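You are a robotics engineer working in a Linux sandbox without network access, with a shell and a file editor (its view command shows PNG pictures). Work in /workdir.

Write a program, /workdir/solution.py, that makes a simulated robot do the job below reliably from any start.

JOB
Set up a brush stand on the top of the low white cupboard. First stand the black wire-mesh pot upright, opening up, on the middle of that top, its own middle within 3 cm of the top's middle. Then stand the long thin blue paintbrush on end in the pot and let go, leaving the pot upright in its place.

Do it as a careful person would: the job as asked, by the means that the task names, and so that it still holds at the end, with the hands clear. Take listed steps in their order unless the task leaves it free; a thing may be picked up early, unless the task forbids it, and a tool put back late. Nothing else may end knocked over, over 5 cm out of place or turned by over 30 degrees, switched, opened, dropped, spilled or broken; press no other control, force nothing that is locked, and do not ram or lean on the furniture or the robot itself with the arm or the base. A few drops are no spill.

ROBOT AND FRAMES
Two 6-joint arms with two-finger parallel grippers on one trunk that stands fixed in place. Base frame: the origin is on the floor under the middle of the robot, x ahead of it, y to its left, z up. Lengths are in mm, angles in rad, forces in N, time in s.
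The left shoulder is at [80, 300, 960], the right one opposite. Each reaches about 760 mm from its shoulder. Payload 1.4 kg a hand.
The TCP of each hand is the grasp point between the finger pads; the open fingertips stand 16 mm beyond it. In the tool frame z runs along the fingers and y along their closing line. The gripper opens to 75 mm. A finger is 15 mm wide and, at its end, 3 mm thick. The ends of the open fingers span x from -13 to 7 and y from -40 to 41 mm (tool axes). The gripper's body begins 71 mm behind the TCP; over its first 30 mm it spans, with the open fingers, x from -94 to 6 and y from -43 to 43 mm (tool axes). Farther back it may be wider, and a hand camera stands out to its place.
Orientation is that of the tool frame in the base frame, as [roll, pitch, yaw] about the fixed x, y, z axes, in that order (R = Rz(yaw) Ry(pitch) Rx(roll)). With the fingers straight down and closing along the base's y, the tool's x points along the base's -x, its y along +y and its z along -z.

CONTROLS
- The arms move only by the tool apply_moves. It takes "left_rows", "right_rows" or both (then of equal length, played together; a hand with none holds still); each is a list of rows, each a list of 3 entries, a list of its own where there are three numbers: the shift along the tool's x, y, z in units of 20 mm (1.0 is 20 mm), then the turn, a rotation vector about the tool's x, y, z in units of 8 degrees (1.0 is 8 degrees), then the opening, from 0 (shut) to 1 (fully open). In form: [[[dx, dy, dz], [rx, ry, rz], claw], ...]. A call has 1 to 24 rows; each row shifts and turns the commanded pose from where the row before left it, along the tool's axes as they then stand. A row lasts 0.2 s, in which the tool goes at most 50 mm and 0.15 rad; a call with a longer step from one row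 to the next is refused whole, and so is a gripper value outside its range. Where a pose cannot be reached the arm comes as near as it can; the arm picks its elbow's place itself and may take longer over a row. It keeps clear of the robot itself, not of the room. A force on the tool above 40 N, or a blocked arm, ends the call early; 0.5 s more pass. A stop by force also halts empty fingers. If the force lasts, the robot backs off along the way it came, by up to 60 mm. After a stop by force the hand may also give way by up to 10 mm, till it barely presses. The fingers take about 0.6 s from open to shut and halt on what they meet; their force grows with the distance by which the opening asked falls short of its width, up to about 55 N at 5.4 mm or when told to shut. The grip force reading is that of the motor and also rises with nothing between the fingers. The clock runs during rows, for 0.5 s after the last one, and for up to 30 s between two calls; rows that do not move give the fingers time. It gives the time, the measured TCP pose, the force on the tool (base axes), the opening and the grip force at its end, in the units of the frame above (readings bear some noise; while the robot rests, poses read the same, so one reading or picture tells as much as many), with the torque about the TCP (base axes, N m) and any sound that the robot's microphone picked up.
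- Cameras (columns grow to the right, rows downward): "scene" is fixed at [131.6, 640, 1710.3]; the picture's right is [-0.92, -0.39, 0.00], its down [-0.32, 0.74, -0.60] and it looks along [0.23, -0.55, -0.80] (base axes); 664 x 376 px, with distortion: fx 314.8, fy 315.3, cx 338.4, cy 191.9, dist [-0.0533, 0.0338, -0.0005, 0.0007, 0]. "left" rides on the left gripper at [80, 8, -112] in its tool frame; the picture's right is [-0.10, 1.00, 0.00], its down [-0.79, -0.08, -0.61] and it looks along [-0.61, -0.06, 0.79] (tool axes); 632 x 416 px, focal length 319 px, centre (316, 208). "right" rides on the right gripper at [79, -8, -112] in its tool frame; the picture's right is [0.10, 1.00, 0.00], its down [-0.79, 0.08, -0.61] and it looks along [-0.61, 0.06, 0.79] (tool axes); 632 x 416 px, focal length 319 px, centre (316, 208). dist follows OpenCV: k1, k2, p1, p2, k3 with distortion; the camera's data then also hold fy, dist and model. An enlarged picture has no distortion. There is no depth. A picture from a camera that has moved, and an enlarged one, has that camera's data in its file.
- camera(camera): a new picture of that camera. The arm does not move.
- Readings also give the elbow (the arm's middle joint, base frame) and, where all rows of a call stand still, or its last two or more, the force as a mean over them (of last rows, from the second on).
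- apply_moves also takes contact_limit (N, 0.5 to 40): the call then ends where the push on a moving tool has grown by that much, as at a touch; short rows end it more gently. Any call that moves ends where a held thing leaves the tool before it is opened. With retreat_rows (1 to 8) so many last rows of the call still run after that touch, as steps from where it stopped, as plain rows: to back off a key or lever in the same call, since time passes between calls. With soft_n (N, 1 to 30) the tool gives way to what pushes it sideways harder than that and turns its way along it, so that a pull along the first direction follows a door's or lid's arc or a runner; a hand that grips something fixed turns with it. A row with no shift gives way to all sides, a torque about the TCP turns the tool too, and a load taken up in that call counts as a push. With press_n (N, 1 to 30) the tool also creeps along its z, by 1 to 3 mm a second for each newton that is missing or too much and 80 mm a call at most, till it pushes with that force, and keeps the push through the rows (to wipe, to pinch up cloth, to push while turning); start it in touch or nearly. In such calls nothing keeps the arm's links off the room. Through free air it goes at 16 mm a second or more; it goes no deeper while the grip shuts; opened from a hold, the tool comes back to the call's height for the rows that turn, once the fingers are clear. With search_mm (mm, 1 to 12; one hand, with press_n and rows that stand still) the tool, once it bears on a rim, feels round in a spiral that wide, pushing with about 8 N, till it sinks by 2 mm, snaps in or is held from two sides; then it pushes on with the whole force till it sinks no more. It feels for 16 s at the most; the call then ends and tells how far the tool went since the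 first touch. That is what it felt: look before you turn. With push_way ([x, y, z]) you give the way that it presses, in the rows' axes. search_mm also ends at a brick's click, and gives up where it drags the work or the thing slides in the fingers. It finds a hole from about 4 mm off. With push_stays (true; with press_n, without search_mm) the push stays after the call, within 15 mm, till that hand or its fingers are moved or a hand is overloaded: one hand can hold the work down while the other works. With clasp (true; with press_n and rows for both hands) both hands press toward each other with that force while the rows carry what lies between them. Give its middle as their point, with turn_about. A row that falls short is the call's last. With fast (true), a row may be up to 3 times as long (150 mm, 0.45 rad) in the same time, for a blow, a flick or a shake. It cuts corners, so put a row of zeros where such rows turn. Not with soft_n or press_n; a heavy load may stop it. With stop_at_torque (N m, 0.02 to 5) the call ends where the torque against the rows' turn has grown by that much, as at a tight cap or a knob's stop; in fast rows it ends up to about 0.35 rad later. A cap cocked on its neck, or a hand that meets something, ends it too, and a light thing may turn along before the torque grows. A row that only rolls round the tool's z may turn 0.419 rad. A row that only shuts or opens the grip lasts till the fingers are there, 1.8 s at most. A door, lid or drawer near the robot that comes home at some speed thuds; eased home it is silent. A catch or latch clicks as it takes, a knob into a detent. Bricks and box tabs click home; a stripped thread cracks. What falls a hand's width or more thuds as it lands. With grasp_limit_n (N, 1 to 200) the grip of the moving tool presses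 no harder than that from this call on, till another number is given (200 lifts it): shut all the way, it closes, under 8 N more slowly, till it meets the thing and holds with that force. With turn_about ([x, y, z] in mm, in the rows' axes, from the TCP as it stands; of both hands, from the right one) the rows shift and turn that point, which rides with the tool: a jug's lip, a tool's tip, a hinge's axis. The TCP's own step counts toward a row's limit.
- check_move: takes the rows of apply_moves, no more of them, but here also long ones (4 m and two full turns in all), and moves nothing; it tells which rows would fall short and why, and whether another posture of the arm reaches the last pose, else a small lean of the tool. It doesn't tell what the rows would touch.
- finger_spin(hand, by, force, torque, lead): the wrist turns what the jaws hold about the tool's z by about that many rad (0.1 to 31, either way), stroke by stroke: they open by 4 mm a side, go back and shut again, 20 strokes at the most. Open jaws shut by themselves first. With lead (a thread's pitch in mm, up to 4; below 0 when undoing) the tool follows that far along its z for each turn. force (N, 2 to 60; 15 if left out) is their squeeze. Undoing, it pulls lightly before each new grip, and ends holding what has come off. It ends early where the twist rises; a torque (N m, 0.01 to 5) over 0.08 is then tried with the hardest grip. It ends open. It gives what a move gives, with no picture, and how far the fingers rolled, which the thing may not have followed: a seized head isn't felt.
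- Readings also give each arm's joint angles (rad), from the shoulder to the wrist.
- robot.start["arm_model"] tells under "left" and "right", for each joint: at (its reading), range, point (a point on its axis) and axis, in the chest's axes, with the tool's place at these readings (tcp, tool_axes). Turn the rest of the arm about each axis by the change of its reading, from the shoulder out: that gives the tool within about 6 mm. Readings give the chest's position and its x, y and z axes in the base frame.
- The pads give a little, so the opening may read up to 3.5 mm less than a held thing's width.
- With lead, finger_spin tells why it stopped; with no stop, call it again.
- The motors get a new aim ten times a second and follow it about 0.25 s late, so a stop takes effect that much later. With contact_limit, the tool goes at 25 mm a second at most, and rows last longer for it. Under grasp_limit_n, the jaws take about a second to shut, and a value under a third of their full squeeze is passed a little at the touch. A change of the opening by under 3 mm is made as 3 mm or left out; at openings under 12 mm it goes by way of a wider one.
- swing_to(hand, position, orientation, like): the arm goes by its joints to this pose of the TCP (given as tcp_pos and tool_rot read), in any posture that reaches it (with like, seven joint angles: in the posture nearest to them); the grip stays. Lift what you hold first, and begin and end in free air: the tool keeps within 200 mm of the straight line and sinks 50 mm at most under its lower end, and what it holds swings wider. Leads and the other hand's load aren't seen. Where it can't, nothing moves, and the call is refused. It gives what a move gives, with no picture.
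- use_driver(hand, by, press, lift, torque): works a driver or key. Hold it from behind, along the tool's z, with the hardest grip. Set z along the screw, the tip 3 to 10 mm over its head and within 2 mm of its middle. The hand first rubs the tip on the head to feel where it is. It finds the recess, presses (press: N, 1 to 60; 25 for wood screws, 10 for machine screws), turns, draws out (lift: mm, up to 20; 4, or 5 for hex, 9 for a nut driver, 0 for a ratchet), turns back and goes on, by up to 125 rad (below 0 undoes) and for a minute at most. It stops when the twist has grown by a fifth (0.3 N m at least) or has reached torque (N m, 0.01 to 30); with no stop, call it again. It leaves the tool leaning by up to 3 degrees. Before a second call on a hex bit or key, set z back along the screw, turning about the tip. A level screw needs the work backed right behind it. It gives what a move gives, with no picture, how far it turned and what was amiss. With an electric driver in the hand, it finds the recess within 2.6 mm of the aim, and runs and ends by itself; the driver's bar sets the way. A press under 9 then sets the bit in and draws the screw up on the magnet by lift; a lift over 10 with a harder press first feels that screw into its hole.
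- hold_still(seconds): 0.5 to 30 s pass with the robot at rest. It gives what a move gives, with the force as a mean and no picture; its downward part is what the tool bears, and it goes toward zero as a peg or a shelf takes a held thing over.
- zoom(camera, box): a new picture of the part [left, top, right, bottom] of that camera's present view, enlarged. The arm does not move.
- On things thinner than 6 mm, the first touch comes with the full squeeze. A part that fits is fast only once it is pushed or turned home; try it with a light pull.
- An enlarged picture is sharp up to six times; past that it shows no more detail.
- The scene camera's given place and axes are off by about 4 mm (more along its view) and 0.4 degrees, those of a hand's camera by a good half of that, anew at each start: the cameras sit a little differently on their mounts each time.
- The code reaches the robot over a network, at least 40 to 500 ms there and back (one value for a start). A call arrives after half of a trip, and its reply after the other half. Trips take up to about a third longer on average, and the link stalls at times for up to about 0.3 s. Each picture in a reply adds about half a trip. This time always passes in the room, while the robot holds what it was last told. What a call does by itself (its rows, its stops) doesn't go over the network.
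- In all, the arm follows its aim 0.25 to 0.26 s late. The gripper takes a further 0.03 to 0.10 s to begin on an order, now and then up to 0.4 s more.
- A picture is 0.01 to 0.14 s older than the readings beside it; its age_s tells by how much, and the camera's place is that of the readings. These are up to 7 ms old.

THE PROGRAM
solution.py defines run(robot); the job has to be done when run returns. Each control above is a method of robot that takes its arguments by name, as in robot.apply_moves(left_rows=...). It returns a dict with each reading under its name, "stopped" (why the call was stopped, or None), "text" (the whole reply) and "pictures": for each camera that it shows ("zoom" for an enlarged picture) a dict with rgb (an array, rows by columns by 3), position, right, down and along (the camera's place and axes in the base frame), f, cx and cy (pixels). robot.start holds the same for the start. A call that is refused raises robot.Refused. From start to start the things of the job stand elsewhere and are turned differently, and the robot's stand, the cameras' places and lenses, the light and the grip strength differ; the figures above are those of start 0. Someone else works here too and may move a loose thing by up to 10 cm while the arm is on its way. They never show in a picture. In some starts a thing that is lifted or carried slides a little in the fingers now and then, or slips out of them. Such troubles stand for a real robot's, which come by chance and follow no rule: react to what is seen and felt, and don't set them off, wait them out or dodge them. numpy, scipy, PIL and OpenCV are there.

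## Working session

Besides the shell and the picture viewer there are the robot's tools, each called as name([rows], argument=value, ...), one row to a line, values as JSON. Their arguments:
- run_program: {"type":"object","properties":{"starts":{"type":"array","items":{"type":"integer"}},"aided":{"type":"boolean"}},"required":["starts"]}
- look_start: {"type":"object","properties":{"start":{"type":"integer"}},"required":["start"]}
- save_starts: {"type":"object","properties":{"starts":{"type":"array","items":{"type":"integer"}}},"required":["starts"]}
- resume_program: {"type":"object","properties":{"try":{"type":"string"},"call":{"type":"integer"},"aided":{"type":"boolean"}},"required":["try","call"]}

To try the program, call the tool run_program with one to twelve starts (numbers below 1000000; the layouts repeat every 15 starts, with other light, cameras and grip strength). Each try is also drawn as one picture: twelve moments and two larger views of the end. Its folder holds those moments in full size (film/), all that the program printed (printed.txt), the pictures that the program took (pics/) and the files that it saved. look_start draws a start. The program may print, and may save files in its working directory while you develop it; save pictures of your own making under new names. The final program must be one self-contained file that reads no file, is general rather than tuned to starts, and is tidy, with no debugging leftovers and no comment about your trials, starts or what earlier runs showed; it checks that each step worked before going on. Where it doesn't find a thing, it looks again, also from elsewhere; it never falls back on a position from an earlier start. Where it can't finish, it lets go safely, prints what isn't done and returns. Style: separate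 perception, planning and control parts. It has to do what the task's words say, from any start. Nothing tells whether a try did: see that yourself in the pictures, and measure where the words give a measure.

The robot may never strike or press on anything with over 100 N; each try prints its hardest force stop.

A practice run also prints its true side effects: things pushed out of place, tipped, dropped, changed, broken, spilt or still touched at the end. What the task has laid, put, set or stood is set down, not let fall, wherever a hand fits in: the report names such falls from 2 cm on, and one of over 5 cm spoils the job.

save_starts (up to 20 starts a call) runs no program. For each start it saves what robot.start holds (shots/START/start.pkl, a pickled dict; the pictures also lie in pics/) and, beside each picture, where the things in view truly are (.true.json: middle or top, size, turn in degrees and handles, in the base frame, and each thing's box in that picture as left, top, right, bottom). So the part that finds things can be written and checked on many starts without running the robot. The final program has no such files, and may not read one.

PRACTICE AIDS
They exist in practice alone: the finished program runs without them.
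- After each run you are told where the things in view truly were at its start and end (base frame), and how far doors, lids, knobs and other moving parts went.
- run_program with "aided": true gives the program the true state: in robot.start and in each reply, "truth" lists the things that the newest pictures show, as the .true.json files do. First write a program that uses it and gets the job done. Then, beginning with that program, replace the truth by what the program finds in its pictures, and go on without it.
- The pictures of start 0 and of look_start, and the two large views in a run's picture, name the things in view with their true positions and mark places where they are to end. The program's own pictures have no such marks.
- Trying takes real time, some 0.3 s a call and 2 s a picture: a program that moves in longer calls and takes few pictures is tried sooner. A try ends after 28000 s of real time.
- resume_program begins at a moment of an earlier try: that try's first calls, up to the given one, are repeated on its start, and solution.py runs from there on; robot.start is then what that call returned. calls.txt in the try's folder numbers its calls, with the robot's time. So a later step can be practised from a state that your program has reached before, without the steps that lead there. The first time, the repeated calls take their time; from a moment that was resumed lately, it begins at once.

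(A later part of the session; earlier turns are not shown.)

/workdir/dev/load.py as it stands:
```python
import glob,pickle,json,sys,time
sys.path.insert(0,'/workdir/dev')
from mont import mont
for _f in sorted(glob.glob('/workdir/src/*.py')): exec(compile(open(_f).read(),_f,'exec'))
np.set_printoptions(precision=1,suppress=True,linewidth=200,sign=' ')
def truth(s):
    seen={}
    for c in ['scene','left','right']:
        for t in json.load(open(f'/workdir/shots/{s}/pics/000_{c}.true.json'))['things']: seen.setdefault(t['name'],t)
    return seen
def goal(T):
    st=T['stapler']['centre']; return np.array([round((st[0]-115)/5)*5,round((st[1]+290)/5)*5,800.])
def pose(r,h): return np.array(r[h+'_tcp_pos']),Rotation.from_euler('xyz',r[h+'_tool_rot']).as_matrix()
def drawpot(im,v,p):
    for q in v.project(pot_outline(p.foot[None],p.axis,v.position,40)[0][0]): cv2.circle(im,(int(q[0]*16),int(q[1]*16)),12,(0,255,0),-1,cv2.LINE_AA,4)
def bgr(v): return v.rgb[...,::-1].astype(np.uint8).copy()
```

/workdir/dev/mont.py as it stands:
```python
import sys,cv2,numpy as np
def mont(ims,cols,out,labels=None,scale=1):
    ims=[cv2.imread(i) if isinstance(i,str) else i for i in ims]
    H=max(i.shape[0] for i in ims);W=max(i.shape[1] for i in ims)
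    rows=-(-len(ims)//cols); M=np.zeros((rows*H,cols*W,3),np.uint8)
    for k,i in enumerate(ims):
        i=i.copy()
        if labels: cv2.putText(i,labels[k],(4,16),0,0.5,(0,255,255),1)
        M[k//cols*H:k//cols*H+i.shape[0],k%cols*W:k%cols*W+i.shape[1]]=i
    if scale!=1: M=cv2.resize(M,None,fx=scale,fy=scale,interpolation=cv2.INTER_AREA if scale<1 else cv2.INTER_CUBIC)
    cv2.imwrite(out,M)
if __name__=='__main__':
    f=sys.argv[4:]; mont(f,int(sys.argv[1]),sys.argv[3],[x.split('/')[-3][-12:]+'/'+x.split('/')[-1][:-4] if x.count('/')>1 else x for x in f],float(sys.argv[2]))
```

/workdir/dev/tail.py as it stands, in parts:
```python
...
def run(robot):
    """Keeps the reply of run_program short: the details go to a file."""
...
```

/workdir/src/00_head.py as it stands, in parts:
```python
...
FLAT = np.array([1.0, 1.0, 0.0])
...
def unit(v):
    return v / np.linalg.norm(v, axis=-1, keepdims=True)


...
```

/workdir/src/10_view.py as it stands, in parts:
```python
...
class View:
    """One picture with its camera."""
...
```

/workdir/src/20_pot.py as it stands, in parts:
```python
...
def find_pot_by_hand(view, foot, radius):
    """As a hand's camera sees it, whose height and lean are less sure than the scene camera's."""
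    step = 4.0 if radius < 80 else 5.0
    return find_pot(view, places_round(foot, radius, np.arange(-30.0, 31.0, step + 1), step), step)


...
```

```bash
cd /workdir; cat runs/009_start8/detail.txt | cut -c1-200; ls runs/009_start8/pics | tr '\n' ' '
```

```text
   1.4 r go<rise<travel<clear_view to [397, -300, 948] err [-1, 0, -1] Fz -2 w 75.0 lag [0.1, -0.9, -0.4, 0.2, 0.1, 0.1] 
   3.5 r swing<travel<clear_view<survey<likely_pot_places to [300, -300, 968] err [1, 0, 1] Fz 2 w 75.0 lag [-0.1, -0.4, 0.5, -0.3, -0.2, 0.2] 
   5.5 l go<fold_left<clear_view<survey to [240, 300, 948] err [0, 0, 0] Fz 2 w 75.0 lag [-0.2, -0.4, 0.4, 0.5, -0.3, 0.1] 
   7.4 l swing<fold_left<clear_view<survey<likely_pot_places to [260, 300, 1050] err [-1, 1, 2] Fz -2 w 75.0 lag [0.1, -0.4, -0.3, 0.2, -0.0, 0.1] 
  10.8 l swing<fold_left<clear_view<survey<likely_pot_places to [128, 488, 1050] err [0, -1, -4] Fz 1 w 75.0 lag [-0.7, 0.4, 0.1, -0.5, -0.6, -0.7] 
   top [571. 144. 800.] 0.4 170
   pot [ 591.6 -132.   800.1] [-0.  -0.1] [1.0, 1.0, 0.26]
  17.6 r swing<travel<look_at<locate_pot to [467, -171, 968] err [0, 0, 0] Fz 1 w 75.0 lag [0.1, 0.7, -0.6, -0.2, 0.1, -0.2] 
   pot [ 578.2 -119.6  796.7] [1.6 0.7] [1.0, 1.0, 1.0]
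   pot [ 591.3 -127.2  800.5] [ 0.1 -0.3] [0.79, 0.89, 0.38]
The pot is 272 mm from the middle of the top.
   brush [ 484.4 -169.5  804.5] [-0.01  1.    0.  ] 0.939 [112  17] depth -0.0
  21.9 r go<line_up_on_pot<move_pot to [594, -152, 931] err [1, 0, 3] Fz 2 w 44.0 lag [-0.2, 0.8, -0.3, -0.3, -0.4, -0.1] 
   pot [ 591.3 -120.1  796.1] [ 2.9 -0.4] [0.9, 0.81, 0.85]
  23.8 r go<line_up_on_pot<move_pot to [609, -155, 930] err [0, 1, 0] Fz -1 w 44.0 lag [-0.2, 0.7, -0.5, 0.2, 0.0, 0.1] 
   pot [ 605.6 -106.6  794.3] [3.6 2. ] [0.83, 0.76, 0.84]
Setback: the pot is no longer where it was.
  25.6 r go<rise<travel<look_at to [609, -155, 948] err [-1, 0, -5] Fz -3 w 75.0 lag [-0.2, -1.1, -0.4, 0.1, 0.0, 0.0] 
  27.9 r swing<travel<look_at<locate_pot to [455, -162, 968] err [0, -1, 3] Fz 2 w 75.0 lag [0.4, -0.0, 0.2, 0.7, 0.6, 0.3] 
   pot [ 577.7 -119.8  796.4] [2.1 0.8] [1.0, 1.0, 1.0]
   pot [ 591.4 -127.2  800.5] [ 0.1 -0.3] [0.89, 0.89, 0.38]
The pot is 272 mm from the middle of the top.
   brush [ 484.4 -169.8  804.5] [-0.01  1.    0.  ] 0.945 [116  17] depth -0.0
  32.8 r go<line_up_on_pot<move_pot to [594, -152, 930] err [-1, 1, 3] Fz 0 w 44.0 lag [-0.3, 1.1, -0.4, -1.0, -0.4, 0.0] 
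   pot [ 592.1 -119.5  796. ] [ 2.9 -0.4] [0.89, 0.84, 0.87]
  34.6 r go<line_up_on_pot<move_pot to [610, -155, 930] err [1, 0, 1] Fz -1 w 44.0 lag [-0.1, 0.7, -0.7, 0.8, -0.1, 0.3] 
   pot [609.3 -94.6 792.5] [2.  3.5] [0.83, 0.82, 0.81]
Setback: the pot is no longer where it was.
  37.1 r go<rise<travel<look_at to [611, -155, 948] err [0, 1, -4] Fz -2 w 75.0 lag [-0.2, -1.2, -0.1, -0.1, -0.3, 0.2] 
  39.4 r swing<travel<look_at<locate_pot to [454, -163, 968] err [0, -1, 5] Fz 2 w 75.0 lag [0.4, 0.2, 0.4, 0.5, 0.4, 0.6] 
   pot [ 577.5 -120.1  796.4] [2.1 0.9] [1.0, 1.0, 1.0]
   pot [ 591.4 -127.2  800.5] [ 0.1 -0.3] [0.79, 0.79, 0.38]
The pot is 272 mm from the middle of the top.
   brush [ 484.4 -169.8  804.5] [-0.01  1.    0.  ] 0.943 [116  17] depth -0.0
  43.8 r go<line_up_on_pot<move_pot to [594, -152, 930] err [0, 0, 5] Fz 2 w 44.0 lag [-0.2, 1.2, -0.3, -1.0, -0.2, -0.2] 
  44.6 r settle<go<line_up_on_pot<move_pot to [594, -152, 930] err [0, 1, 2] Fz 0 w 44.0 lag [-0.2, 1.0, -0.1, 0.7, -0.2, 0.0] 
   pot [ 611.5 -111.1  792.1] [ 3.8 -1.2] [0.82, 0.92, 0.91]
Setback: the pot is no longer where it was.
  47.0 r go<rise<travel<look_at to [594, -151, 948] err [0, -1, -6] Fz -3 w 75.0 lag [-0.1, -1.2, -0.5, 0.2, -0.2, 0.1] 
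  49.2 r swing<travel<look_at<locate_pot to [454, -163, 968] err [0, 0, 1] Fz 0 w 75.0 lag [0.1, -0.6, 0.6, 0.4, -0.1, 0.2] 
   pot [ 577.4 -120.1  796.5] [2.2 1.1] [1.0, 0.99, 1.0]
   pot [ 591.3 -127.2  800.5] [ 0.1 -0.3] [0.93, 0.93, 0.38]
The pot is 272 mm from the middle of the top.
   brush [ 484.4 -169.2  804.5] [-0.01  1.    0.  ] 0.945 [116  16] depth -0.0
  54.0 r go<line_up_on_pot<move_pot to [594, -152, 930] err [-1, 0, 2] Fz 1 w 44.0 lag [-0.3, 1.0, -0.8, -0.2, -0.7, -0.2] 
   pot [ 594.7 -109.8  794.6] [0.1 1.6] [0.9, 0.91, 0.93]
  55.7 r go<line_up_on_pot<move_pot to [607, -140, 929] err [1, -1, 2] Fz -2 w 44.0 lag [0.4, 0.8, -0.8, 1.2, -0.0, 0.3] 
   pot [608.4 -99.3 793.5] [3.4 2.6] [0.9, 0.82, 0.91]
Setback: the pot is no longer where it was.
  57.9 r go<rise<travel<look_at to [608, -141, 948] err [-1, 2, -2] Fz -2 w 75.0 lag [0.1, -1.0, 0.1, -0.5, 0.2, 0.2] 
  60.2 r swing<travel<look_at<locate_pot to [454, -163, 968] err [1, 0, 3] Fz 2 w 75.0 lag [0.4, -0.6, 1.0, 0.1, 0.8, 0.7] 
   pot [ 577.7 -119.6  796.4] [1.9 0.8] [1.0, 1.0, 1.0]
   pot [ 591.3 -127.2  800.5] [ 0.1 -0.3] [0.95, 0.79, 0.38]
The pot is 272 mm from the middle of the top.
   brush [ 484.3 -169.2  804.5] [-0.01  1.    0.  ] 0.946 [117  17] depth -0.0
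  64.8 r go<line_up_on_pot<move_pot to [594, -152, 930] err [-3, 0, -1] Fz 0 w 44.0 lag [-0.4, 1.0, -1.1, -0.4, -0.6, -0.3] 
   pot [ 579.3 -125.3  797.8] [1.2 0.4] [0.86, 0.8, 0.98]
  67.2 r go<move_pot to [593, -159, 892] err [0, 1, 0] Fz 1 w 44.0 lag [-0.2, 0.5, 1.0, -1.0, 0.1, -0.2] 
  69.8 r grip<move_pot to [593, -158, 892] err [1, 0, 0] Fz 1 w 6.2 lag [-0.2, 0.4, 0.3, 0.2, -0.0, -0.2] 
  71.6 r go<lift<move_pot to [593, -158, 915] err [-4, -1, -12] Fz -4 w 5.9 lag [-0.2, -1.4, -0.9, -0.3, -0.0, -0.2] 
  72.4 r settle<go<lift<move_pot to [593, -158, 915] err [0, 0, 0] Fz -2 w 5.9 lag [-0.2, -0.6, -0.4, -0.7, -0.0, 0.1] 
  75.9 r go<move_pot to [585, 120, 915] err [0, -4, 2] Fz -2 w 5.9 lag [0.2, 1.3, -1.0, -0.1, -0.8, 0.1] 
  76.7 r settle<go<move_pot to [585, 120, 915] err [0, 0, 1] Fz -1 w 5.9 lag [0.2, 0.5, 0.1, -1.0, -0.1, 0.6] 
  77.9 r touch_down<set_pot_down<move_pot to [585, 120, 898] err [1, 1, 1] Fz 1 w 5.9 lag [0.2, 0.1, 1.8, -1.3, 0.0, 0.4] 
  78.8 r touch_down<set_pot_down<move_pot to [586, 120, 893] err [3, 3, 3] Fz 2 w 5.9 lag [0.2, 0.7, -0.3, 2.0, 0.1, 0.2] 
  79.7 r touch_down<set_pot_down<move_pot to [587, 121, 890] err [5, 3, 7] Fz 1 w 5.9 lag [0.3, -0.7, 0.7, 1.5, 0.1, 0.0] 
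  80.6 r touch_down<set_pot_down<move_pot to [589, 122, 885] err [6, 6, 13] Fz 1 w 5.9 lag [0.1, -0.8, 1.8, 0.8, 0.2, 0.1] 
  81.4 r touch_down<set_pot_down<move_pot to [594, 128, 898] err [1, 1, 0] Fz -2 w 5.9 lag [0.1, -0.7, 0.3, 1.2, 0.3, 0.0] 
  82.5 r grip<set_pot_down<move_pot to [595, 128, 898] err [0, 0, 0] Fz -1 w 35.9 lag [0.1, -0.7, 0.4, 0.3, 0.2, 0.1] 
  84.2 r go<lift<set_pot_down<move_pot to [595, 128, 938] err [2, 1, -2] Fz -3 w 35.9 lag [0.1, -1.0, -0.7, 1.7, 0.1, 0.0] 
  86.6 r swing<travel<look_at<locate_pot to [462, 59, 968] err [0, 0, 1] Fz 2 w 74.9 lag [0.2, -0.4, 0.3, 0.5, 0.2, 0.6] 
   pot [572.7 163.7 799.2] [2.  1.2] [0.96, 0.96, 0.96]
   pot [584.2 162.  800.4] [-0.1 -0.5] [0.79, 0.78, 0.79]
The pot is 22 mm from the middle of the top.
   brush [ 484.4 -168.6  804.5] [-0.01  1.    0.  ] 0.897 [110  18] depth -0.0
  91.0 r go<line_up_on_pot<move_pot to [602, 140, 933] err [-3, 1, 4] Fz -2 w 43.9 lag [-0.4, 1.4, -0.9, -0.9, -0.3, -0.4] 
  91.9 r settle<go<line_up_on_pot<move_pot to [602, 140, 933] err [3, 0, 2] Fz 1 w 43.9 lag [0.0, 0.1, 0.7, -0.7, -0.1, -0.4] 
   pot [585.2 165.7 799.1] [1.7 0.6] [0.85, 0.91, 0.92]
  94.6 r go<move_pot to [612, 140, 893] err [1, -3, -7] Fz 0 w 43.9 lag [-0.0, 0.2, 0.2, -0.4, 0.2, 0.0] 
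  95.5 r settle<go<move_pot to [612, 140, 893] err [2, 0, -1] Fz -1 w 43.9 lag [0.3, -1.1, -0.2, 0.2, -0.1, 0.3] 
  98.1 r grip<move_pot to [614, 139, 892] err [1, 3, 6] Fz -1 w 4.5 lag [0.1, -0.7, 0.5, 0.3, 0.1, 0.1] 
  99.4 r go<lift<move_pot to [615, 142, 921] err [-3, -2, -17] Fz -3 w 4.5 lag [0.1, -1.0, -1.6, 0.3, 0.2, 0.1] 
 100.4 r settle<go<lift<move_pot to [615, 142, 921] err [1, 0, 9] Fz -1 w 4.5 lag [0.1, -0.3, 0.1, -0.5, 0.2, 0.2] 
 101.2 r settle<go<lift<move_pot to [615, 142, 921] err [0, 2, 7] Fz 1 w 4.5 lag [0.1, 1.0, 0.9, -0.4, -0.0, 0.0] 
 102.1 r settle<go<lift<move_pot to [615, 142, 922] err [0, -2, -8] Fz -1 w 4.4 lag [-0.1, 0.1, 0.4, -0.6, 0.1, 0.3] 
 103.1 r go<move_pot to [598, 122, 921] err [-1, -1, -8] Fz -1 w 4.4 lag [-0.1, -1.1, 0.2, -0.5, 0.4, -0.1] 
 104.1 r settle<go<move_pot to [598, 122, 921] err [-1, 1, -1] Fz -4 w 4.4 lag [0.0, -0.7, -0.8, -0.1, 0.1, 0.3] 
 105.1 r touch_down<set_pot_down<move_pot to [598, 122, 905] err [3, 2, 13] Fz 2 w 4.4 lag [0.1, 1.3, 1.2, -0.2, 0.2, 0.4] 
 106.0 r touch_down<set_pot_down<move_pot to [599, 123, 912] err [-1, -2, -4] Fz -1 w 4.4 lag [0.1, -0.5, 0.2, -0.8, -0.2, 0.2] 
 106.8 r touch_down<set_pot_down<move_pot to [598, 122, 902] err [-2, 0, -5] Fz 0 w 4.4 lag [0.1, 0.5, 0.0, -0.3, -0.3, 0.2] 
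 107.6 r touch_down<set_pot_down<move_pot to [597, 122, 892] err [2, 0, 4] Fz 2 w 4.4 lag [0.1, 0.9, 0.6, -0.1, -0.2, 0.2] 
 108.5 r touch_down<set_pot_down<move_pot to [598, 122, 890] err [1, 2, 6] Fz 3 w 4.4 lag [0.1, 0.9, 0.9, -0.3, 0.2, 0.3] 
 109.3 r touch_down<set_pot_down<move_pot to [599, 124, 896] err [1, 0, 1] Fz 1 w 4.4 lag [0.2, 0.7, 0.3, 0.2, 0.3, 0.3] 
 110.4 r grip<set_pot_down<move_pot to [600, 124, 897] err [0, 0, 0] Fz 0 w 36.4 lag [0.1, 0.6, 0.4, 0.1, 0.2, 0.3] 
 112.0 r go<lift<set_pot_down<move_pot to [600, 124, 937] err [2, 2, 1] Fz -2 w 36.4 lag [0.1, -0.8, -0.8, 1.9, -0.0, 0.2] 
 114.5 r swing<travel<look_at<locate_pot to [474, 62, 968] err [2, 2, 8] Fz 4 w 75.0 lag [0.2, -0.3, 0.2, 0.6, 0.2, 0.3] 
   pot [571.5 153.7 799.2] [1.5 0.5] [0.97, 0.97, 0.97]
   pot [582.1 151.5 800.4] [-0.1 -0.5] [0.8, 0.81, 0.81]
The pot is 13 mm from the middle of the top.
 119.1 r go<line_up_on_pot<move_pot to [599, 128, 933] err [0, 0, 4] Fz -1 w 44.0 lag [-0.2, 1.3, -1.2, 0.1, -0.4, -0.3] 
   pot [585.1 161.8 798.6] [2.3 2.1] [0.83, 0.95, 0.9]
 120.8 r go<line_up_on_pot<move_pot to [608, 135, 930] err [-2, -1, -7] Fz 0 w 44.0 lag [-0.0, 9.0, -18.3, 8.7, -0.0, 0.1] 
 121.7 r settle<go<line_up_on_pot<move_pot to [608, 135, 930] err [3, 1, 6] Fz -2 w 44.0 lag [-0.1, -0.1, -1.2, 1.0, 0.1, 0.2] 
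 122.6 r settle<go<line_up_on_pot<move_pot to [608, 135, 930] err [2, 1, 9] Fz 0 w 44.0 lag [-0.1, 0.1, 1.9, -0.3, -0.4, -0.1] 
 123.4 r settle<go<line_up_on_pot<move_pot to [608, 135, 930] err [-1, 0, 2] Fz -1 w 44.0 lag [0.0, 0.9, -2.3, 0.9, -0.0, -0.2] 
   pot [584.  161.4 800. ] [1.8 1.9] [0.78, 0.79, 0.88]
 125.8 r go<move_pot to [611, 138, 894] err [-1, 2, 7] Fz 2 w 44.0 lag [0.0, 0.9, 1.1, -1.1, 0.2, -0.3] 
 126.6 r settle<go<move_pot to [611, 138, 894] err [2, 1, 1] Fz 1 w 44.0 lag [-0.1, 0.1, 1.5, -0.5, 0.3, -0.2] 
 129.4 r grip<move_pot to [612, 138, 895] err [0, -1, -4] Fz 0 w 6.6 lag [-0.1, -0.2, 0.6, -0.6, 0.4, 0.1] 
 130.7 r go<lift<move_pot to [611, 137, 915] err [-3, -4, -12] Fz -1 w 6.5 lag [-0.0, 1.1, -5.6, 1.8, 0.0, 0.1] 
 131.6 r settle<go<lift<move_pot to [611, 137, 915] err [0, 1, 12] Fz 0 w 6.5 lag [0.1, 3.9, -5.1, 3.0, -0.3, -0.1] 
 132.5 r settle<go<lift<move_pot to [611, 137, 915] err [0, 0, 0] Fz 0 w 6.6 lag [-0.1, 2.0, -3.3, 1.8, 0.1, 0.3] 
 133.4 r go<move_pot to [600, 130, 915] err [1, 0, 0] Fz -1 w 6.6 lag [0.3, -0.9, 0.7, -0.2, 0.3, 0.2] 
 134.7 r touch_down<set_pot_down<move_pot to [601, 130, 898] err [-1, 0, 3] Fz -1 w 6.6 lag [0.1, 0.7, -0.0, -0.1, 0.2, 0.3] 
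 135.6 r touch_down<set_pot_down<move_pot to [601, 130, 896] err [1, -1, 1] Fz 0 w 6.6 lag [-0.1, 0.8, 0.4, -0.3, -0.2, 0.1] 
 136.4 r touch_down<set_pot_down<move_pot to [601, 130, 891] err [-1, 0, 2] Fz 2 w 6.6 lag [0.1, 0.8, 0.7, -0.8, 0.0, 0.2] 
 137.5 r touch_down<set_pot_down<move_pot to [601, 130, 886] err [2, 0, 4] Fz 1 w 6.6 lag [-0.0, 0.8, 0.9, -0.5, -0.1, 0.1] 
 138.3 r touch_down<set_pot_down<move_pot to [602, 130, 885] err [2, 3, 7] Fz 1 w 6.5 lag [0.1, 0.7, 1.0, 0.3, 0.1, 0.2] 
 139.2 r touch_down<set_pot_down<move_pot to [604, 134, 892] err [0, 0, 0] Fz -1 w 6.5 lag [0.1, 0.6, 0.7, -0.0, 0.2, 0.2] 
 140.2 r grip<set_pot_down<move_pot to [603, 133, 892] err [0, 0, 2] Fz -1 w 35.5 lag [0.0, 0.6, 0.7, -0.0, 0.0, 0.2] 
 141.7 r go<lift<set_pot_down<move_pot to [604, 134, 933] err [2, 2, 2] Fz -1 w 35.5 lag [0.1, 0.1, 0.1, 1.0, 0.1, 0.2] 
 143.0 r go<rise<travel<look_at to [606, 135, 948] err [-1, 1, 1] Fz 0 w 74.5 lag [-0.1, -0.6, 0.5, -0.3, 0.0, 0.1] 
 145.7 r swing<travel<look_at<locate_pot to [475, 67, 968] err [1, 0, 3] Fz -2 w 74.5 lag [0.3, -0.4, -0.5, 0.6, 0.5, 0.1] 
   pot [572.1 161.6 799.7] [1.9 1. ] [0.97, 0.97, 0.97]
   pot [582.9 159.8 800.4] [-0.1 -0.5] [0.78, 0.76, 0.78]
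The pot is 20 mm from the middle of the top.
 152.6 r swing<travel<clear_view<locate_brush<stand_brush to [300, -300, 968] err [-2, 0, 2] Fz 2 w 74.5 lag [-0.2, 0.2, 0.2, 0.2, 0.1, -0.1] 
   brush [ 484.4 -169.6  804.5] [-0.01  1.    0.  ] 0.964 [123  17] depth -0.0
   grasp Grasp(distance=np.float64(140.0), tilt=np.float64(0.0), sense=1) True
 156.6 r swing<travel<pick_brush<stand_brush to [484, -142, 948] err [-2, -1, 3] Fz -3 w 31.5 lag [0.2, 1.7, -1.5, 0.8, 0.3, -0.4] 
 158.2 r go<travel<pick_brush<stand_brush to [484, -142, 861] err [3, 2, 1] Fz 0 w 31.5 lag [-0.2, 0.0, 0.8, -0.8, -0.3, -0.2] 
   brush [ 474.4 -156.6  804.5] [-0.01  1.    0.  ] 0.991 [105  23] depth 0.0
 159.5 r go<pick_brush<stand_brush to [474, -129, 861] err [2, 1, -5] Fz -1 w 31.5 lag [0.2, -1.7, 1.3, -0.5, -0.2, 0.4] 
 160.4 r settle<go<pick_brush<stand_brush to [474, -129, 861] err [0, 0, 2] Fz 0 w 31.5 lag [0.2, -0.2, 0.1, -0.1, 0.1, 0.5] 
   brush [ 473.8 -154.2  804.5] [-0.02  1.    0.  ] 0.991 [94 23] depth 0.0
 162.3 r touch_down<close_on_brush<pick_brush<stand_brush to [473, -127, 823] err [0, 0, 4] Fz 2 w 31.5 lag [0.3, 1.6, -0.2, 0.0, 0.2, -0.0] 
 163.1 r touch_down<close_on_brush<pick_brush<stand_brush to [473, -127, 821] err [-3, 0, -4] Fz 1 w 31.5 lag [0.0, 0.6, -0.4, 0.2, 0.1, -0.1] 
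 164.0 r touch_down<close_on_brush<pick_brush<stand_brush to [472, -127, 811] err [-1, -1, 4] Fz 4 w 31.6 lag [-0.1, 1.1, -0.3, -1.3, 0.1, -0.5] 
 164.8 r touch_down<close_on_brush<pick_brush<stand_brush to [472, -127, 809] err [-1, -1, 6] Fz 2 w 31.6 lag [-0.1, 1.5, -0.6, -1.1, 0.1, -0.3] 
 165.6 r touch_down<close_on_brush<pick_brush<stand_brush to [471, -128, 815] err [0, 0, 1] Fz 1 w 31.6 lag [-0.2, 0.7, -0.4, -0.5, 0.1, -0.3] 
 167.7 r grip<close_on_brush<pick_brush<stand_brush to [470, -128, 816] err [1, 0, 0] Fz 3 w 8.1 lag [-0.1, 0.5, -0.3, -0.2, 0.1, -0.4] 
 171.5 l swing<fold_left<ready_left<insert_brush<stand_brush to [256, 260, 1050] err [0, 0, 4] Fz -1 w 75.0 lag [0.3, 0.2, -0.5, -0.1, 0.3, 0.5] 
 173.1 r go<lift<carry_brush<insert_brush to [472, -128, 860] err [-1, 0, -6] Fz -2 w 8.1 lag [-0.2, -1.7, -0.1, 0.1, -0.0, -0.4] 
 174.8 r go<rise<travel<carry_brush to [471, -128, 948] err [-1, 2, 3] Fz -3 w 8.1 lag [0.0, -0.1, -0.6, 0.4, 0.4, 0.3] 
 179.0 r swing<travel<carry_brush<insert_brush<stand_brush to [518, 112, 1072] err [-3, 0, 3] Fz 2 w 8.1 lag [-0.1, -0.1, 0.1, -0.3, -0.4, 0.7] 
 180.7 r go<insert_brush<stand_brush to [585, 172, 1072] err [-1, -1, 8] Fz -4 w 8.1 lag [-0.2, 1.4, -0.8, 0.6, -0.2, 0.4] 
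 181.6 r settle<go<insert_brush<stand_brush to [585, 172, 1072] err [-1, 1, 1] Fz 1 w 8.1 lag [-0.3, 0.7, -0.7, 0.7, -0.2, 0.0] 
 184.2 l swing<watch_pot<measure_held<insert_brush<stand_brush to [386, 234, 1120] err [-2, -1, -2] Fz -4 w 75.0 lag [-0.6, 0.9, -1.1, 0.5, -0.7, -0.6] 
   pot [560.7 171.7 788.4] [-0.5  1.6] [0.96, 0.95, 0.96]
   brush [ 575.6  190.3 1026.3] [0.12 0.1  0.99] 0.958 [130  24] depth -0.0
   held [146.1  -0.7  16.6] [-1.   -0.03 -0.03]
 187.1 r go<insert_brush<stand_brush to [585, 173, 1009] err [0, -1, 0] Fz 2 w 8.1 lag [-0.2, 0.8, 0.5, -0.8, -0.0, -0.3] 
 189.1 r touch_down<insert_brush<stand_brush to [590, 177, 954] err [0, 1, 1] Fz -1 w 8.1 lag [-0.2, 0.4, 0.1, 0.2, -0.1, -0.3] 
 190.1 r touch_down<insert_brush<stand_brush to [590, 178, 949] err [0, 1, 1] Fz 1 w 8.1 lag [-0.2, 0.1, 0.9, -0.4, -0.3, -0.3] 
 190.9 r touch_down<insert_brush<stand_brush to [590, 178, 944] err [1, 1, 3] Fz 0 w 8.1 lag [-0.2, -0.5, 1.2, -0.8, -0.2, -0.3] 
 191.8 r touch_down<insert_brush<stand_brush to [590, 178, 941] err [0, 1, 4] Fz 0 w 8.1 lag [-0.3, -0.6, 0.9, -0.5, -0.4, -0.3] 
 192.7 r touch_down<insert_brush<stand_brush to [590, 178, 939] err [2, 1, 5] Fz 0 w 8.1 lag [-0.2, -0.6, 0.6, 0.5, -0.3, -0.2] 
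 193.6 r touch_down<insert_brush<stand_brush to [592, 179, 944] err [0, 1, 0] Fz -1 w 8.1 lag [-0.2, -0.6, 0.5, 0.3, -0.2, -0.2] 
 194.8 r grip<insert_brush<stand_brush to [591, 180, 944] err [0, -1, -3] Fz 0 w 40.1 lag [-0.1, -0.6, 0.0, 0.7, -0.1, -0.2] 
 196.7 r go<insert_brush<stand_brush to [539, 132, 986] err [0, 0, -5] Fz 0 w 40.1 lag [-0.2, -1.1, 0.9, -1.2, -0.2, -0.2] 
 199.7 r swing<travel<look_at<locate_pot to [475, 74, 968] err [2, 0, 4] Fz 2 w 75.0 lag [-0.0, 1.5, -1.5, 1.5, 0.1, -0.1] 
   pot [574.1 160.  798.9] [1.7 0.9] [0.97, 0.96, 0.96]
   pot [560.8 171.6 788.6] [-0.5  1.5] [0.94, 0.94, 0.94]
   inside [[17.1, 23.4], [-31.7, -22.6]]
 204.3 l swing<fold_left<measure_pot_shift to [256, 259, 1050] err [0, 0, 1] Fz 4 w 75.0 lag [0.9, -0.4, 0.5, -0.2, 1.2, 0.9] 
 208.2 l swing<fold_left<measure_pot_shift to [128, 488, 1050] err [-2, -3, -5] Fz 0 w 75.0 lag [-0.2, 0.5, -0.2, -0.3, -0.2, -0.6] 
   pot [582.7 159.9 800.4] [-0.2 -0.5] [0.76, 0.76, 0.75]
The pot is 20 mm from the middle of the top.
 213.2 r swing<travel<clear_view<finish to [300, -300, 968] err [-3, 1, 1] Fz 0 w 75.0 lag [-0.5, -0.1, 0.2, 0.1, -0.1, -0.5] 
Done: the pot stands on the middle of the top with the brush in it.
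000_left.json 000_left.png 000_right.json 000_right.png 000_scene.json 000_scene.png 008_scene.json 008_scene.png 011_right.json 011_right.png 012_zoom.json 012_zoom.png 013_zoom.json 013_zoom.png 015_right.json 015_right.png 018_right.json 018_right.png 021_right.json 021_right.png 022_zoom.json 022_zoom.png 024_zoom.json 024_zoom.png 026_right.json 026_right.png 029_right.json 029_right.png 032_right.json 032_right.png 033_zoom.json 033_zoom.png 035_zoom.json 035_zoom.png 038_right.json 038_right.png 042_right.json 042_right.png 043_zoom.json 043_zoom.png 044_zoom.json 044_zoom.png 047_right.json 047_right.png 049_right.json 049_right.png 053_right.json 053_right.png 054_zoom.json 054_zoom.png 055_zoom.json 055_zoom.png 057_right.json 057_right.png 076_right.json 076_right.png 077_zoom.json 077_zoom.png 078_zoom.json 078_zoom.png 082_right.json 082_right.png 104_right.json 104_right.png 105_zoom.json 105_zoom.png 106_zoom.json 106_zoom.png 109_right.json 109_right.png 115_right.json 115_right.png 136_right.json 136_right.png 137_zoom.json 137_zoom.png 139_zoom.json 139_zoom.png 143_right.json 143_right.png 146_right.json 146_right.png 163_left.json 163_left.png 171_left.json 171_left.png 176_right.json 176_right.png 177_left.json 177_left.png 181_zoom.json 181_zoom.png 
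```

```bash
cd /workdir; ls runs/009_start6/pics | grep right.png | tr '\n' ' '; cat > dev/t_pre.py <<'EOF'
exec(open('/workdir/dev/load.py').read())
def loadv(f):
    d=json.load(open(f+'.json')); d['rgb']=cv2.imread(f+'.png')[...,::-1]; return View(d)
items=[('009_start8/pics/015_right',[578.2,-119.6,796.7]),('009_start8/pics/018_right',[578.2,-119.6,796.7]),('009_start8/pics/057_right',[578.2,-119.6,796.7]),('009_start8/pics/082_right',[572.7,163.7,799.2])]
fs=sorted(glob.glob('/workdir/runs/009_start6/pics/*_right.png'))
items+=[(f[len('/workdir/runs/'):-4],[466,-224.7,814]) for f in fs[2:4]]
out=[]
for i,(f,foot) in enumerate(items):
    v=loadv('/workdir/runs/'+f); p=find_pot_by_hand(v,np.array(foot),45.)
    im=bgr(v)
    if p: drawpot(im,v,p)
    cv2.imwrite(f'/tmp/p{i}.png',im); out.append(f'/tmp/p{i}.png')
import subprocess; subprocess.run(['python','/workdir/dev/mont.py','3','1','/tmp/m.png']+out)
EOF
python dev/t_pre.py
```

```text
000_right.png 011_right.png 016_right.png 018_right.png 021_right.png 026_right.png 028_right.png 032_right.png 037_right.png 040_right.png 043_right.png 049_right.png 051_right.png 056_right.png 059_right.png 065_right.png 067_right.png 073_right.png 075_right.png 080_right.png 096_right.png 104_right.png 106_right.png 135_right.png    pot [ 591.9 -119.8  795.9] [ 2.8 -0.4] [0.88, 0.85, 0.84]
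   pot [ 583.4 -123.9  797.6] [ 1.9  0.2] [0.92, 0.81, 0.84]
   pot [ 579.4 -125.3  797.8] [ 1.1  0.3] [0.86, 0.8, 0.98]
   pot [ 585.   165.4  799.1] [ 1.6  0.6] [0.82, 0.91, 0.92]
   pot [ 462.7 -231.2  811.6] [-2.6 -2.4] [0.98, 0.7, 0.68]
   pot [ 507.9 -209.8  797.2] [ 4.5 -5.6] [0.75, 0.7, 0.68]
```

View /tmp/m.png

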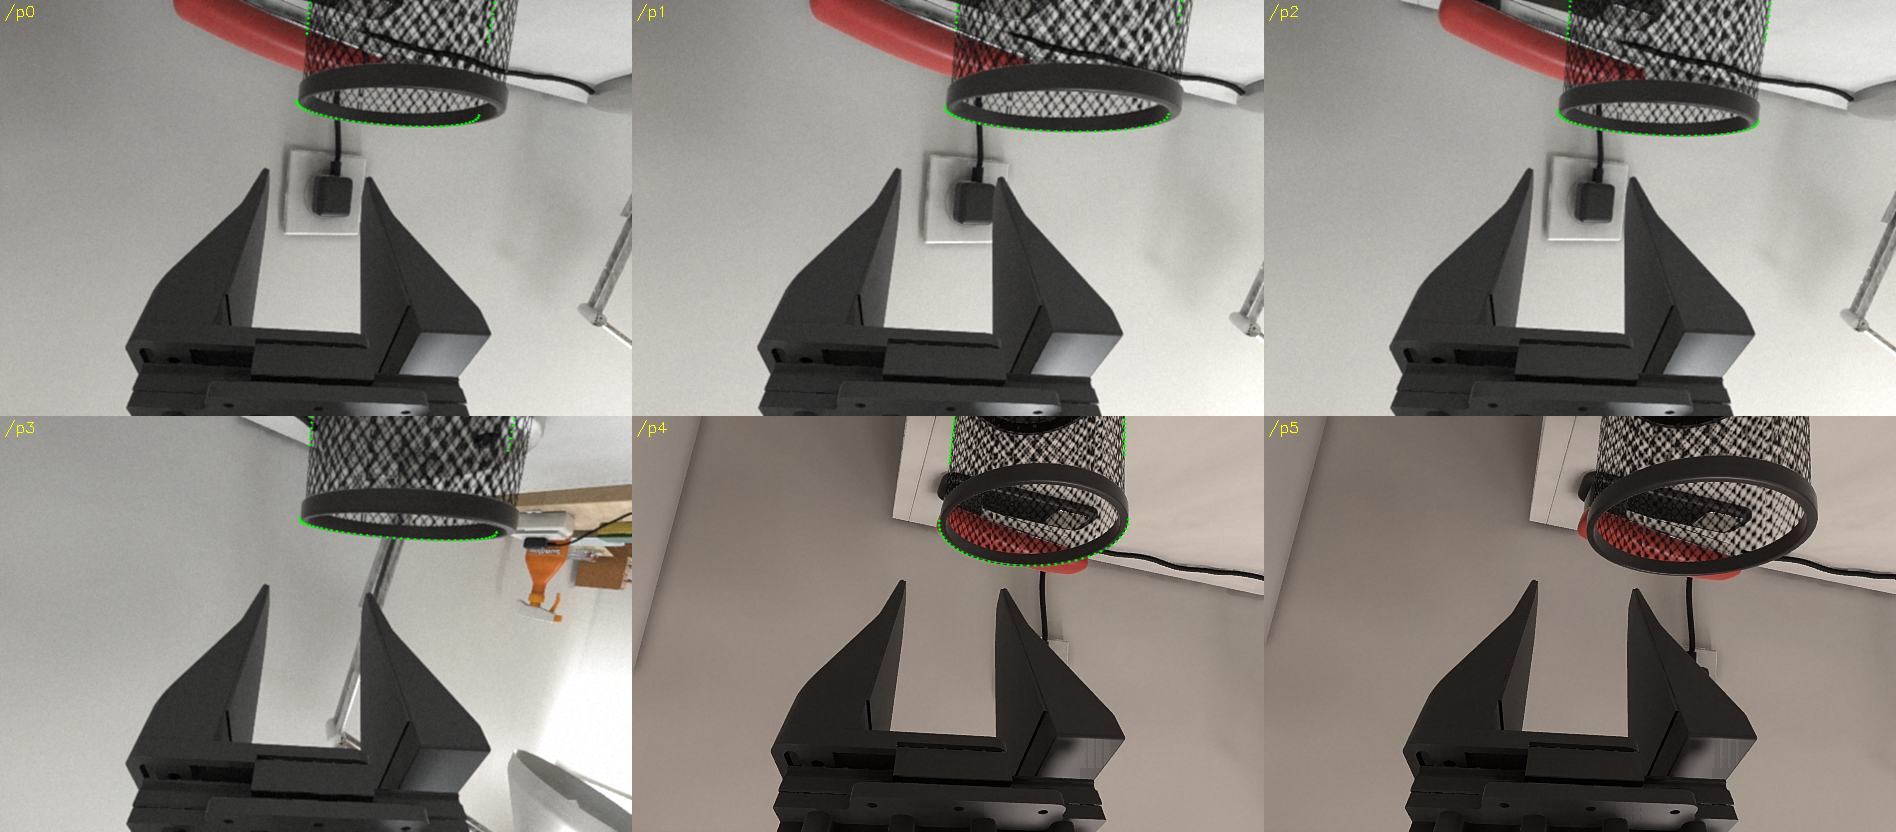

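```bash
cd /workdir; cat > dev/t_pre.py <<'EOF'
exec(open('/workdir/dev/load.py').read())
import io,contextlib
from multiprocessing import Pool
def loadv(f):
    d=json.load(open(f+'.json')); d['rgb']=cv2.imread(f+'.png')[...,::-1]; return View(d)
def one(run):
    fs=[f[:-4] for f in sorted(glob.glob(f'/workdir/runs/{run}/pics/*_right.png'))][1:]
    prior=None; out=[]
    for f in fs:
        v=loadv(f)
        d=v.axes[2]
        with contextlib.redirect_stdout(io.StringIO()) as s:
            if prior is not None and np.linalg.norm(v.position-prior.mouth)<165 and d[2]>-0.4 and v.position[2]<1000:
                p=find_pot_by_hand(v,prior.foot,45.) if len(sys.argv)>1 and sys.argv[1]=='old' else refind_pot(v,prior)
                out.append(f'{f[-22:]} close {s.getvalue().strip()} {None if p is None else p.mouth-prior.mouth}')
            elif v.position[2]>960 and d[2]>-0.95:
                g=v.position+unit(d*FLAT)*215; g[2]=800
                p=find_pot_by_hand(v,g,130.)
                if p is not None: prior=p
                out.append(f'{f[-22:]} look  {s.getvalue().strip()}')
    return '\n'.join(out)
runs=[r.split('/')[-1] for r in sorted(glob.glob('/workdir/runs/00[569]_*'))]
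with Pool(8) as p:
    for o in p.map(one,runs): print(o)
EOF
nproc; OMP_NUM_THREADS=1 python dev/t_pre.py old | grep close | cut -c1-150
```

```text
2
_start0/pics/013_right close pot [ 546.5 -106.9  804.1] [-0.1 -1.8] [0.82, 0.84, 0.94] [-2.1 -0.   0.2]
_start0/pics/017_right close pot [595.1 -88.1 814. ] [-2.7 -5.2] [0.73, 0.74, 0.21] None
_start0/pics/020_right close pot [577.  -68.1 832.6] [-0.1  0.5] [0.68, 0.63, 0.53] None
_start0/pics/024_right close pot [ 532.7 -148.8  773.9] [ 0.  0.] [0.0, 0.0, 0.0] None
_start0/pics/058_right close pot [ 501.8   54.7  774.5] [ 0.  0.] [0.0, 0.0, 0.0] None
_start0/pics/064_right close pot [ 539.4  134.   822. ] [-4.8 -9.1] [0.92, 0.82, 0.87] [ 13.2  23.4  15.9]
_start2/pics/013_right close pot [ 500.7 -181.3  783.1] [ 3.5  2.4] [0.8, 0.8, 0.8] [13.4  1.2 -2.5]
_start2/pics/017_right close pot [ 499.8 -165.7  786.5] [-0.4 -4.8] [0.81, 0.54, 0.88] [ 5.8  4.5  0.8]
_start2/pics/020_right close pot [ 520.1 -143.9  811.9] [-0.2 -1. ] [0.78, 0.77, 0.75] None
_start2/pics/025_right close pot [ 477.2 -221.6  755.3] [ 0.  0.] [0.0, 0.0, 0.0] None
_start2/pics/095_right close pot [ 531.5   56.3  758.3] [ 0.  0.] [0.0, 0.0, 0.0] None
_start2/pics/101_right close pot [ 576.4  108.8  785.6] [ 1.5  4.3] [0.66, 0.74, 0.68] None
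_start6/pics/013_right close pot [ 503.6 -209.8  810.7] [ 0.8 -0.4] [0.85, 0.9, 0.72] [47.5 19.6 -1.8]
_start6/pics/017_right close pot [ 504.7 -205.8  815.5] [-5.8 -3. ] [0.7, 0.79, 0.81] [ 37.2  19.3   2.4]
_start6/pics/021_right close pot [ 503.9 -206.2  847.1] [-5.6  5.9] [0.64, 0.58, 0.69] None
_start7/pics/013_right close pot [ 546.4 -179.9  799.8] [-1.3  3. ] [0.82, 0.83, 0.88] [  4.  -12.2  -4.7]
_start7/pics/016_right close pot [ 566.6 -141.5  805.4] [-0.6  1.3] [0.89, 0.9, 0.58] [ 25.5  23.3   1. ]
_start7/pics/020_right close pot [ 579.6 -159.9  839.4] [-1.9 -2.3] [0.9, 0.69, 0.46] [36.3 -1.1 34.9]
_start7/pics/089_right close pot [ 520.8   97.4  804.3] [-3.3  1.8] [0.78, 0.78, 0.74] None
_start8/pics/013_right close pot [ 594.  -114.9  795.1] [ 2.7  2.2] [0.88, 0.82, 0.88] [19.   8.3 -3.1]
_start8/pics/018_right close pot [610.9 -97.1 804.3] [-2.6 -2.3] [0.67, 0.46, 0.38] None
_start8/pics/021_right close pot [603.5 -90.2 833.2] [ 1.4  1.9] [0.88, 0.73, 0.39] [ 26.3  32.4  35.2]
_start8/pics/067_right close pot [ 568.9  154.8  799.6] [ 1.   1.3] [0.78, 0.78, 0.78] None
_start0/pics/016_right close pot [556.2 -97.9 800.6] [ 1.2  3.8] [0.7, 0.67, 0.73] None
_start2/pics/017_right close pot [ 498.9 -180.6  786.1] [ 3.4  2. ] [0.7, 1.0, 0.77] [ 8.6 -0.1  1.7]
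_start2/pics/137_right close pot [ 556.4   80.2  786.4] [ 3.1  2.3] [0.68, 0.78, 0.86] [ 15.9   7.3   1.4]
_start6/pics/017_right close pot [ 510.1 -221.   795.1] [-8.4 -4.3] [0.73, 0.77, 0.71] None
_start0/pics/015_right close pot [ 546.9 -107.4  804.3] [ 0.3 -1.4] [0.77, 0.76, 0.92] [-1.3  0.2  0.4]
_start0/pics/041_right close pot [ 528.9  108.2  807.6] [ 0.6 -1.7] [0.84, 0.72, 1.0] [-3.2  0.4  0.5]
_start2/pics/016_right close pot [ 498.7 -180.7  785.7] [ 3.3  1.9] [0.81, 0.99, 0.8] [ 8.   0.   1.4]
_start2/pics/018_right close pot [ 498.2 -180.9  786.3] [ 3.7  2.2] [0.84, 0.96, 0.96] [ 8.2  0.3  1.9]
_start6/pics/016_right close pot [ 479.  -226.4  806.2] [-2. -4.] [0.68, 0.83, 0.76] [14.6 -3.2 -9. ]
_start6/pics/018_right close pot [ 498.6 -224.   799. ] [-6.5 -3.1] [0.79, 0.73, 0.72] None
_start6/pics/026_right close pot [ 490.3 -225.2  802.2] [-5.9 -3.8] [0.79, 0.82, 0.75] [ 20.2  -2.8 -11.7]
_start6/pics/028_right close pot [ 511.7 -221.2  794.9] [-8.2 -3.7] [0.79, 0.7, 0.77] None
_start6/pics/037_right close pot [ 490.1 -225.3  802.3] [-5.4 -3.8] [0.83, 0.79, 0.82] [ 20.9  -2.6 -11.8]
_start6/pics/040_right close pot [ 511.1 -221.9  795.2] [-8.5 -3.7] [0.79, 0.45, 0.79] None
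_start6/pics/049_right close pot [ 483.1 -212.9  806. ] [ 6.2  6.2] [0.69, 0.71, 0.67] None
_start6/pics/056_right close pot [ 481.1 -227.2  805.5] [-4.4 -3.1] [0.79, 0.61, 0.73] None
_start6/pics/065_right close pot [ 474.  -219.6  808.9] [ 4.4  5.2] [0.7, 0.68, 0.72] None
_start6/pics/073_right close pot [ 510.7 -221.2  795.6] [-9.2 -4.9] [0.64, 0.79, 0.73] None
_start6/pics/080_right close pot [ 462.7 -230.9  811.6] [-2.6 -2. ] [0.77, 0.97, 0.68] [-2.2 -5.  -1.8]
_start8/pics/015_right close pot [ 591.6 -119.9  796. ] [ 2.8 -0.4] [0.9, 0.86, 0.78] [15.2 -2.2 -0.8]
_start8/pics/018_right close pot [ 581.  -125.2  797.8] [ 1.2  0.2] [0.9, 0.83, 0.86] [ 1.9 -6.4  1.2]
_start8/pics/026_right close pot [ 592.  -119.5  796. ] [ 3.  -0.4] [0.89, 0.84, 0.85] [15.8 -1.8 -0.4]
_start8/pics/029_right close pot [605.  -97.3 793. ] [ 1.3  3.3] [0.85, 0.86, 0.82] [25.9 26.8 -3.5]
_start8/pics/038_right close pot [ 611.4 -111.1  792.2] [ 3.9 -1.2] [0.82, 0.92, 0.82] [37.1  5.4 -4.5]
_start8/pics/047_right close pot [ 594.9 -109.7  794.6] [ 0.1  1.6] [0.9, 0.91, 0.93] [13.8 11.5 -1.8]
_start8/pics/049_right close pot [ 597.6 -110.6  795.6] [ 3.4  1.4] [0.88, 0.86, 0.84] [22.3 10.3 -0.9]
_start8/pics/057_right close pot [ 579.3 -125.3  797.8] [ 1.1  0.3] [0.86, 0.8, 0.98] [ 0.4 -6.4  1.4]
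_start8/pics/082_right close pot [ 600.7  180.7  797. ] [ 2.8  0.4] [0.83, 0.93, 0.92] [29.4 15.6 -2.2]
_start8/pics/109_right close pot [ 584.5  160.6  798.8] [ 2.3  2.1] [0.83, 0.93, 0.83] [14.2  9.4 -0.4]
_start8/pics/115_right close pot [ 575.9  149.2  801.1] [ 0.7  0.6] [0.79, 0.89, 0.9] [ 2.9 -4.7  2. ]
```

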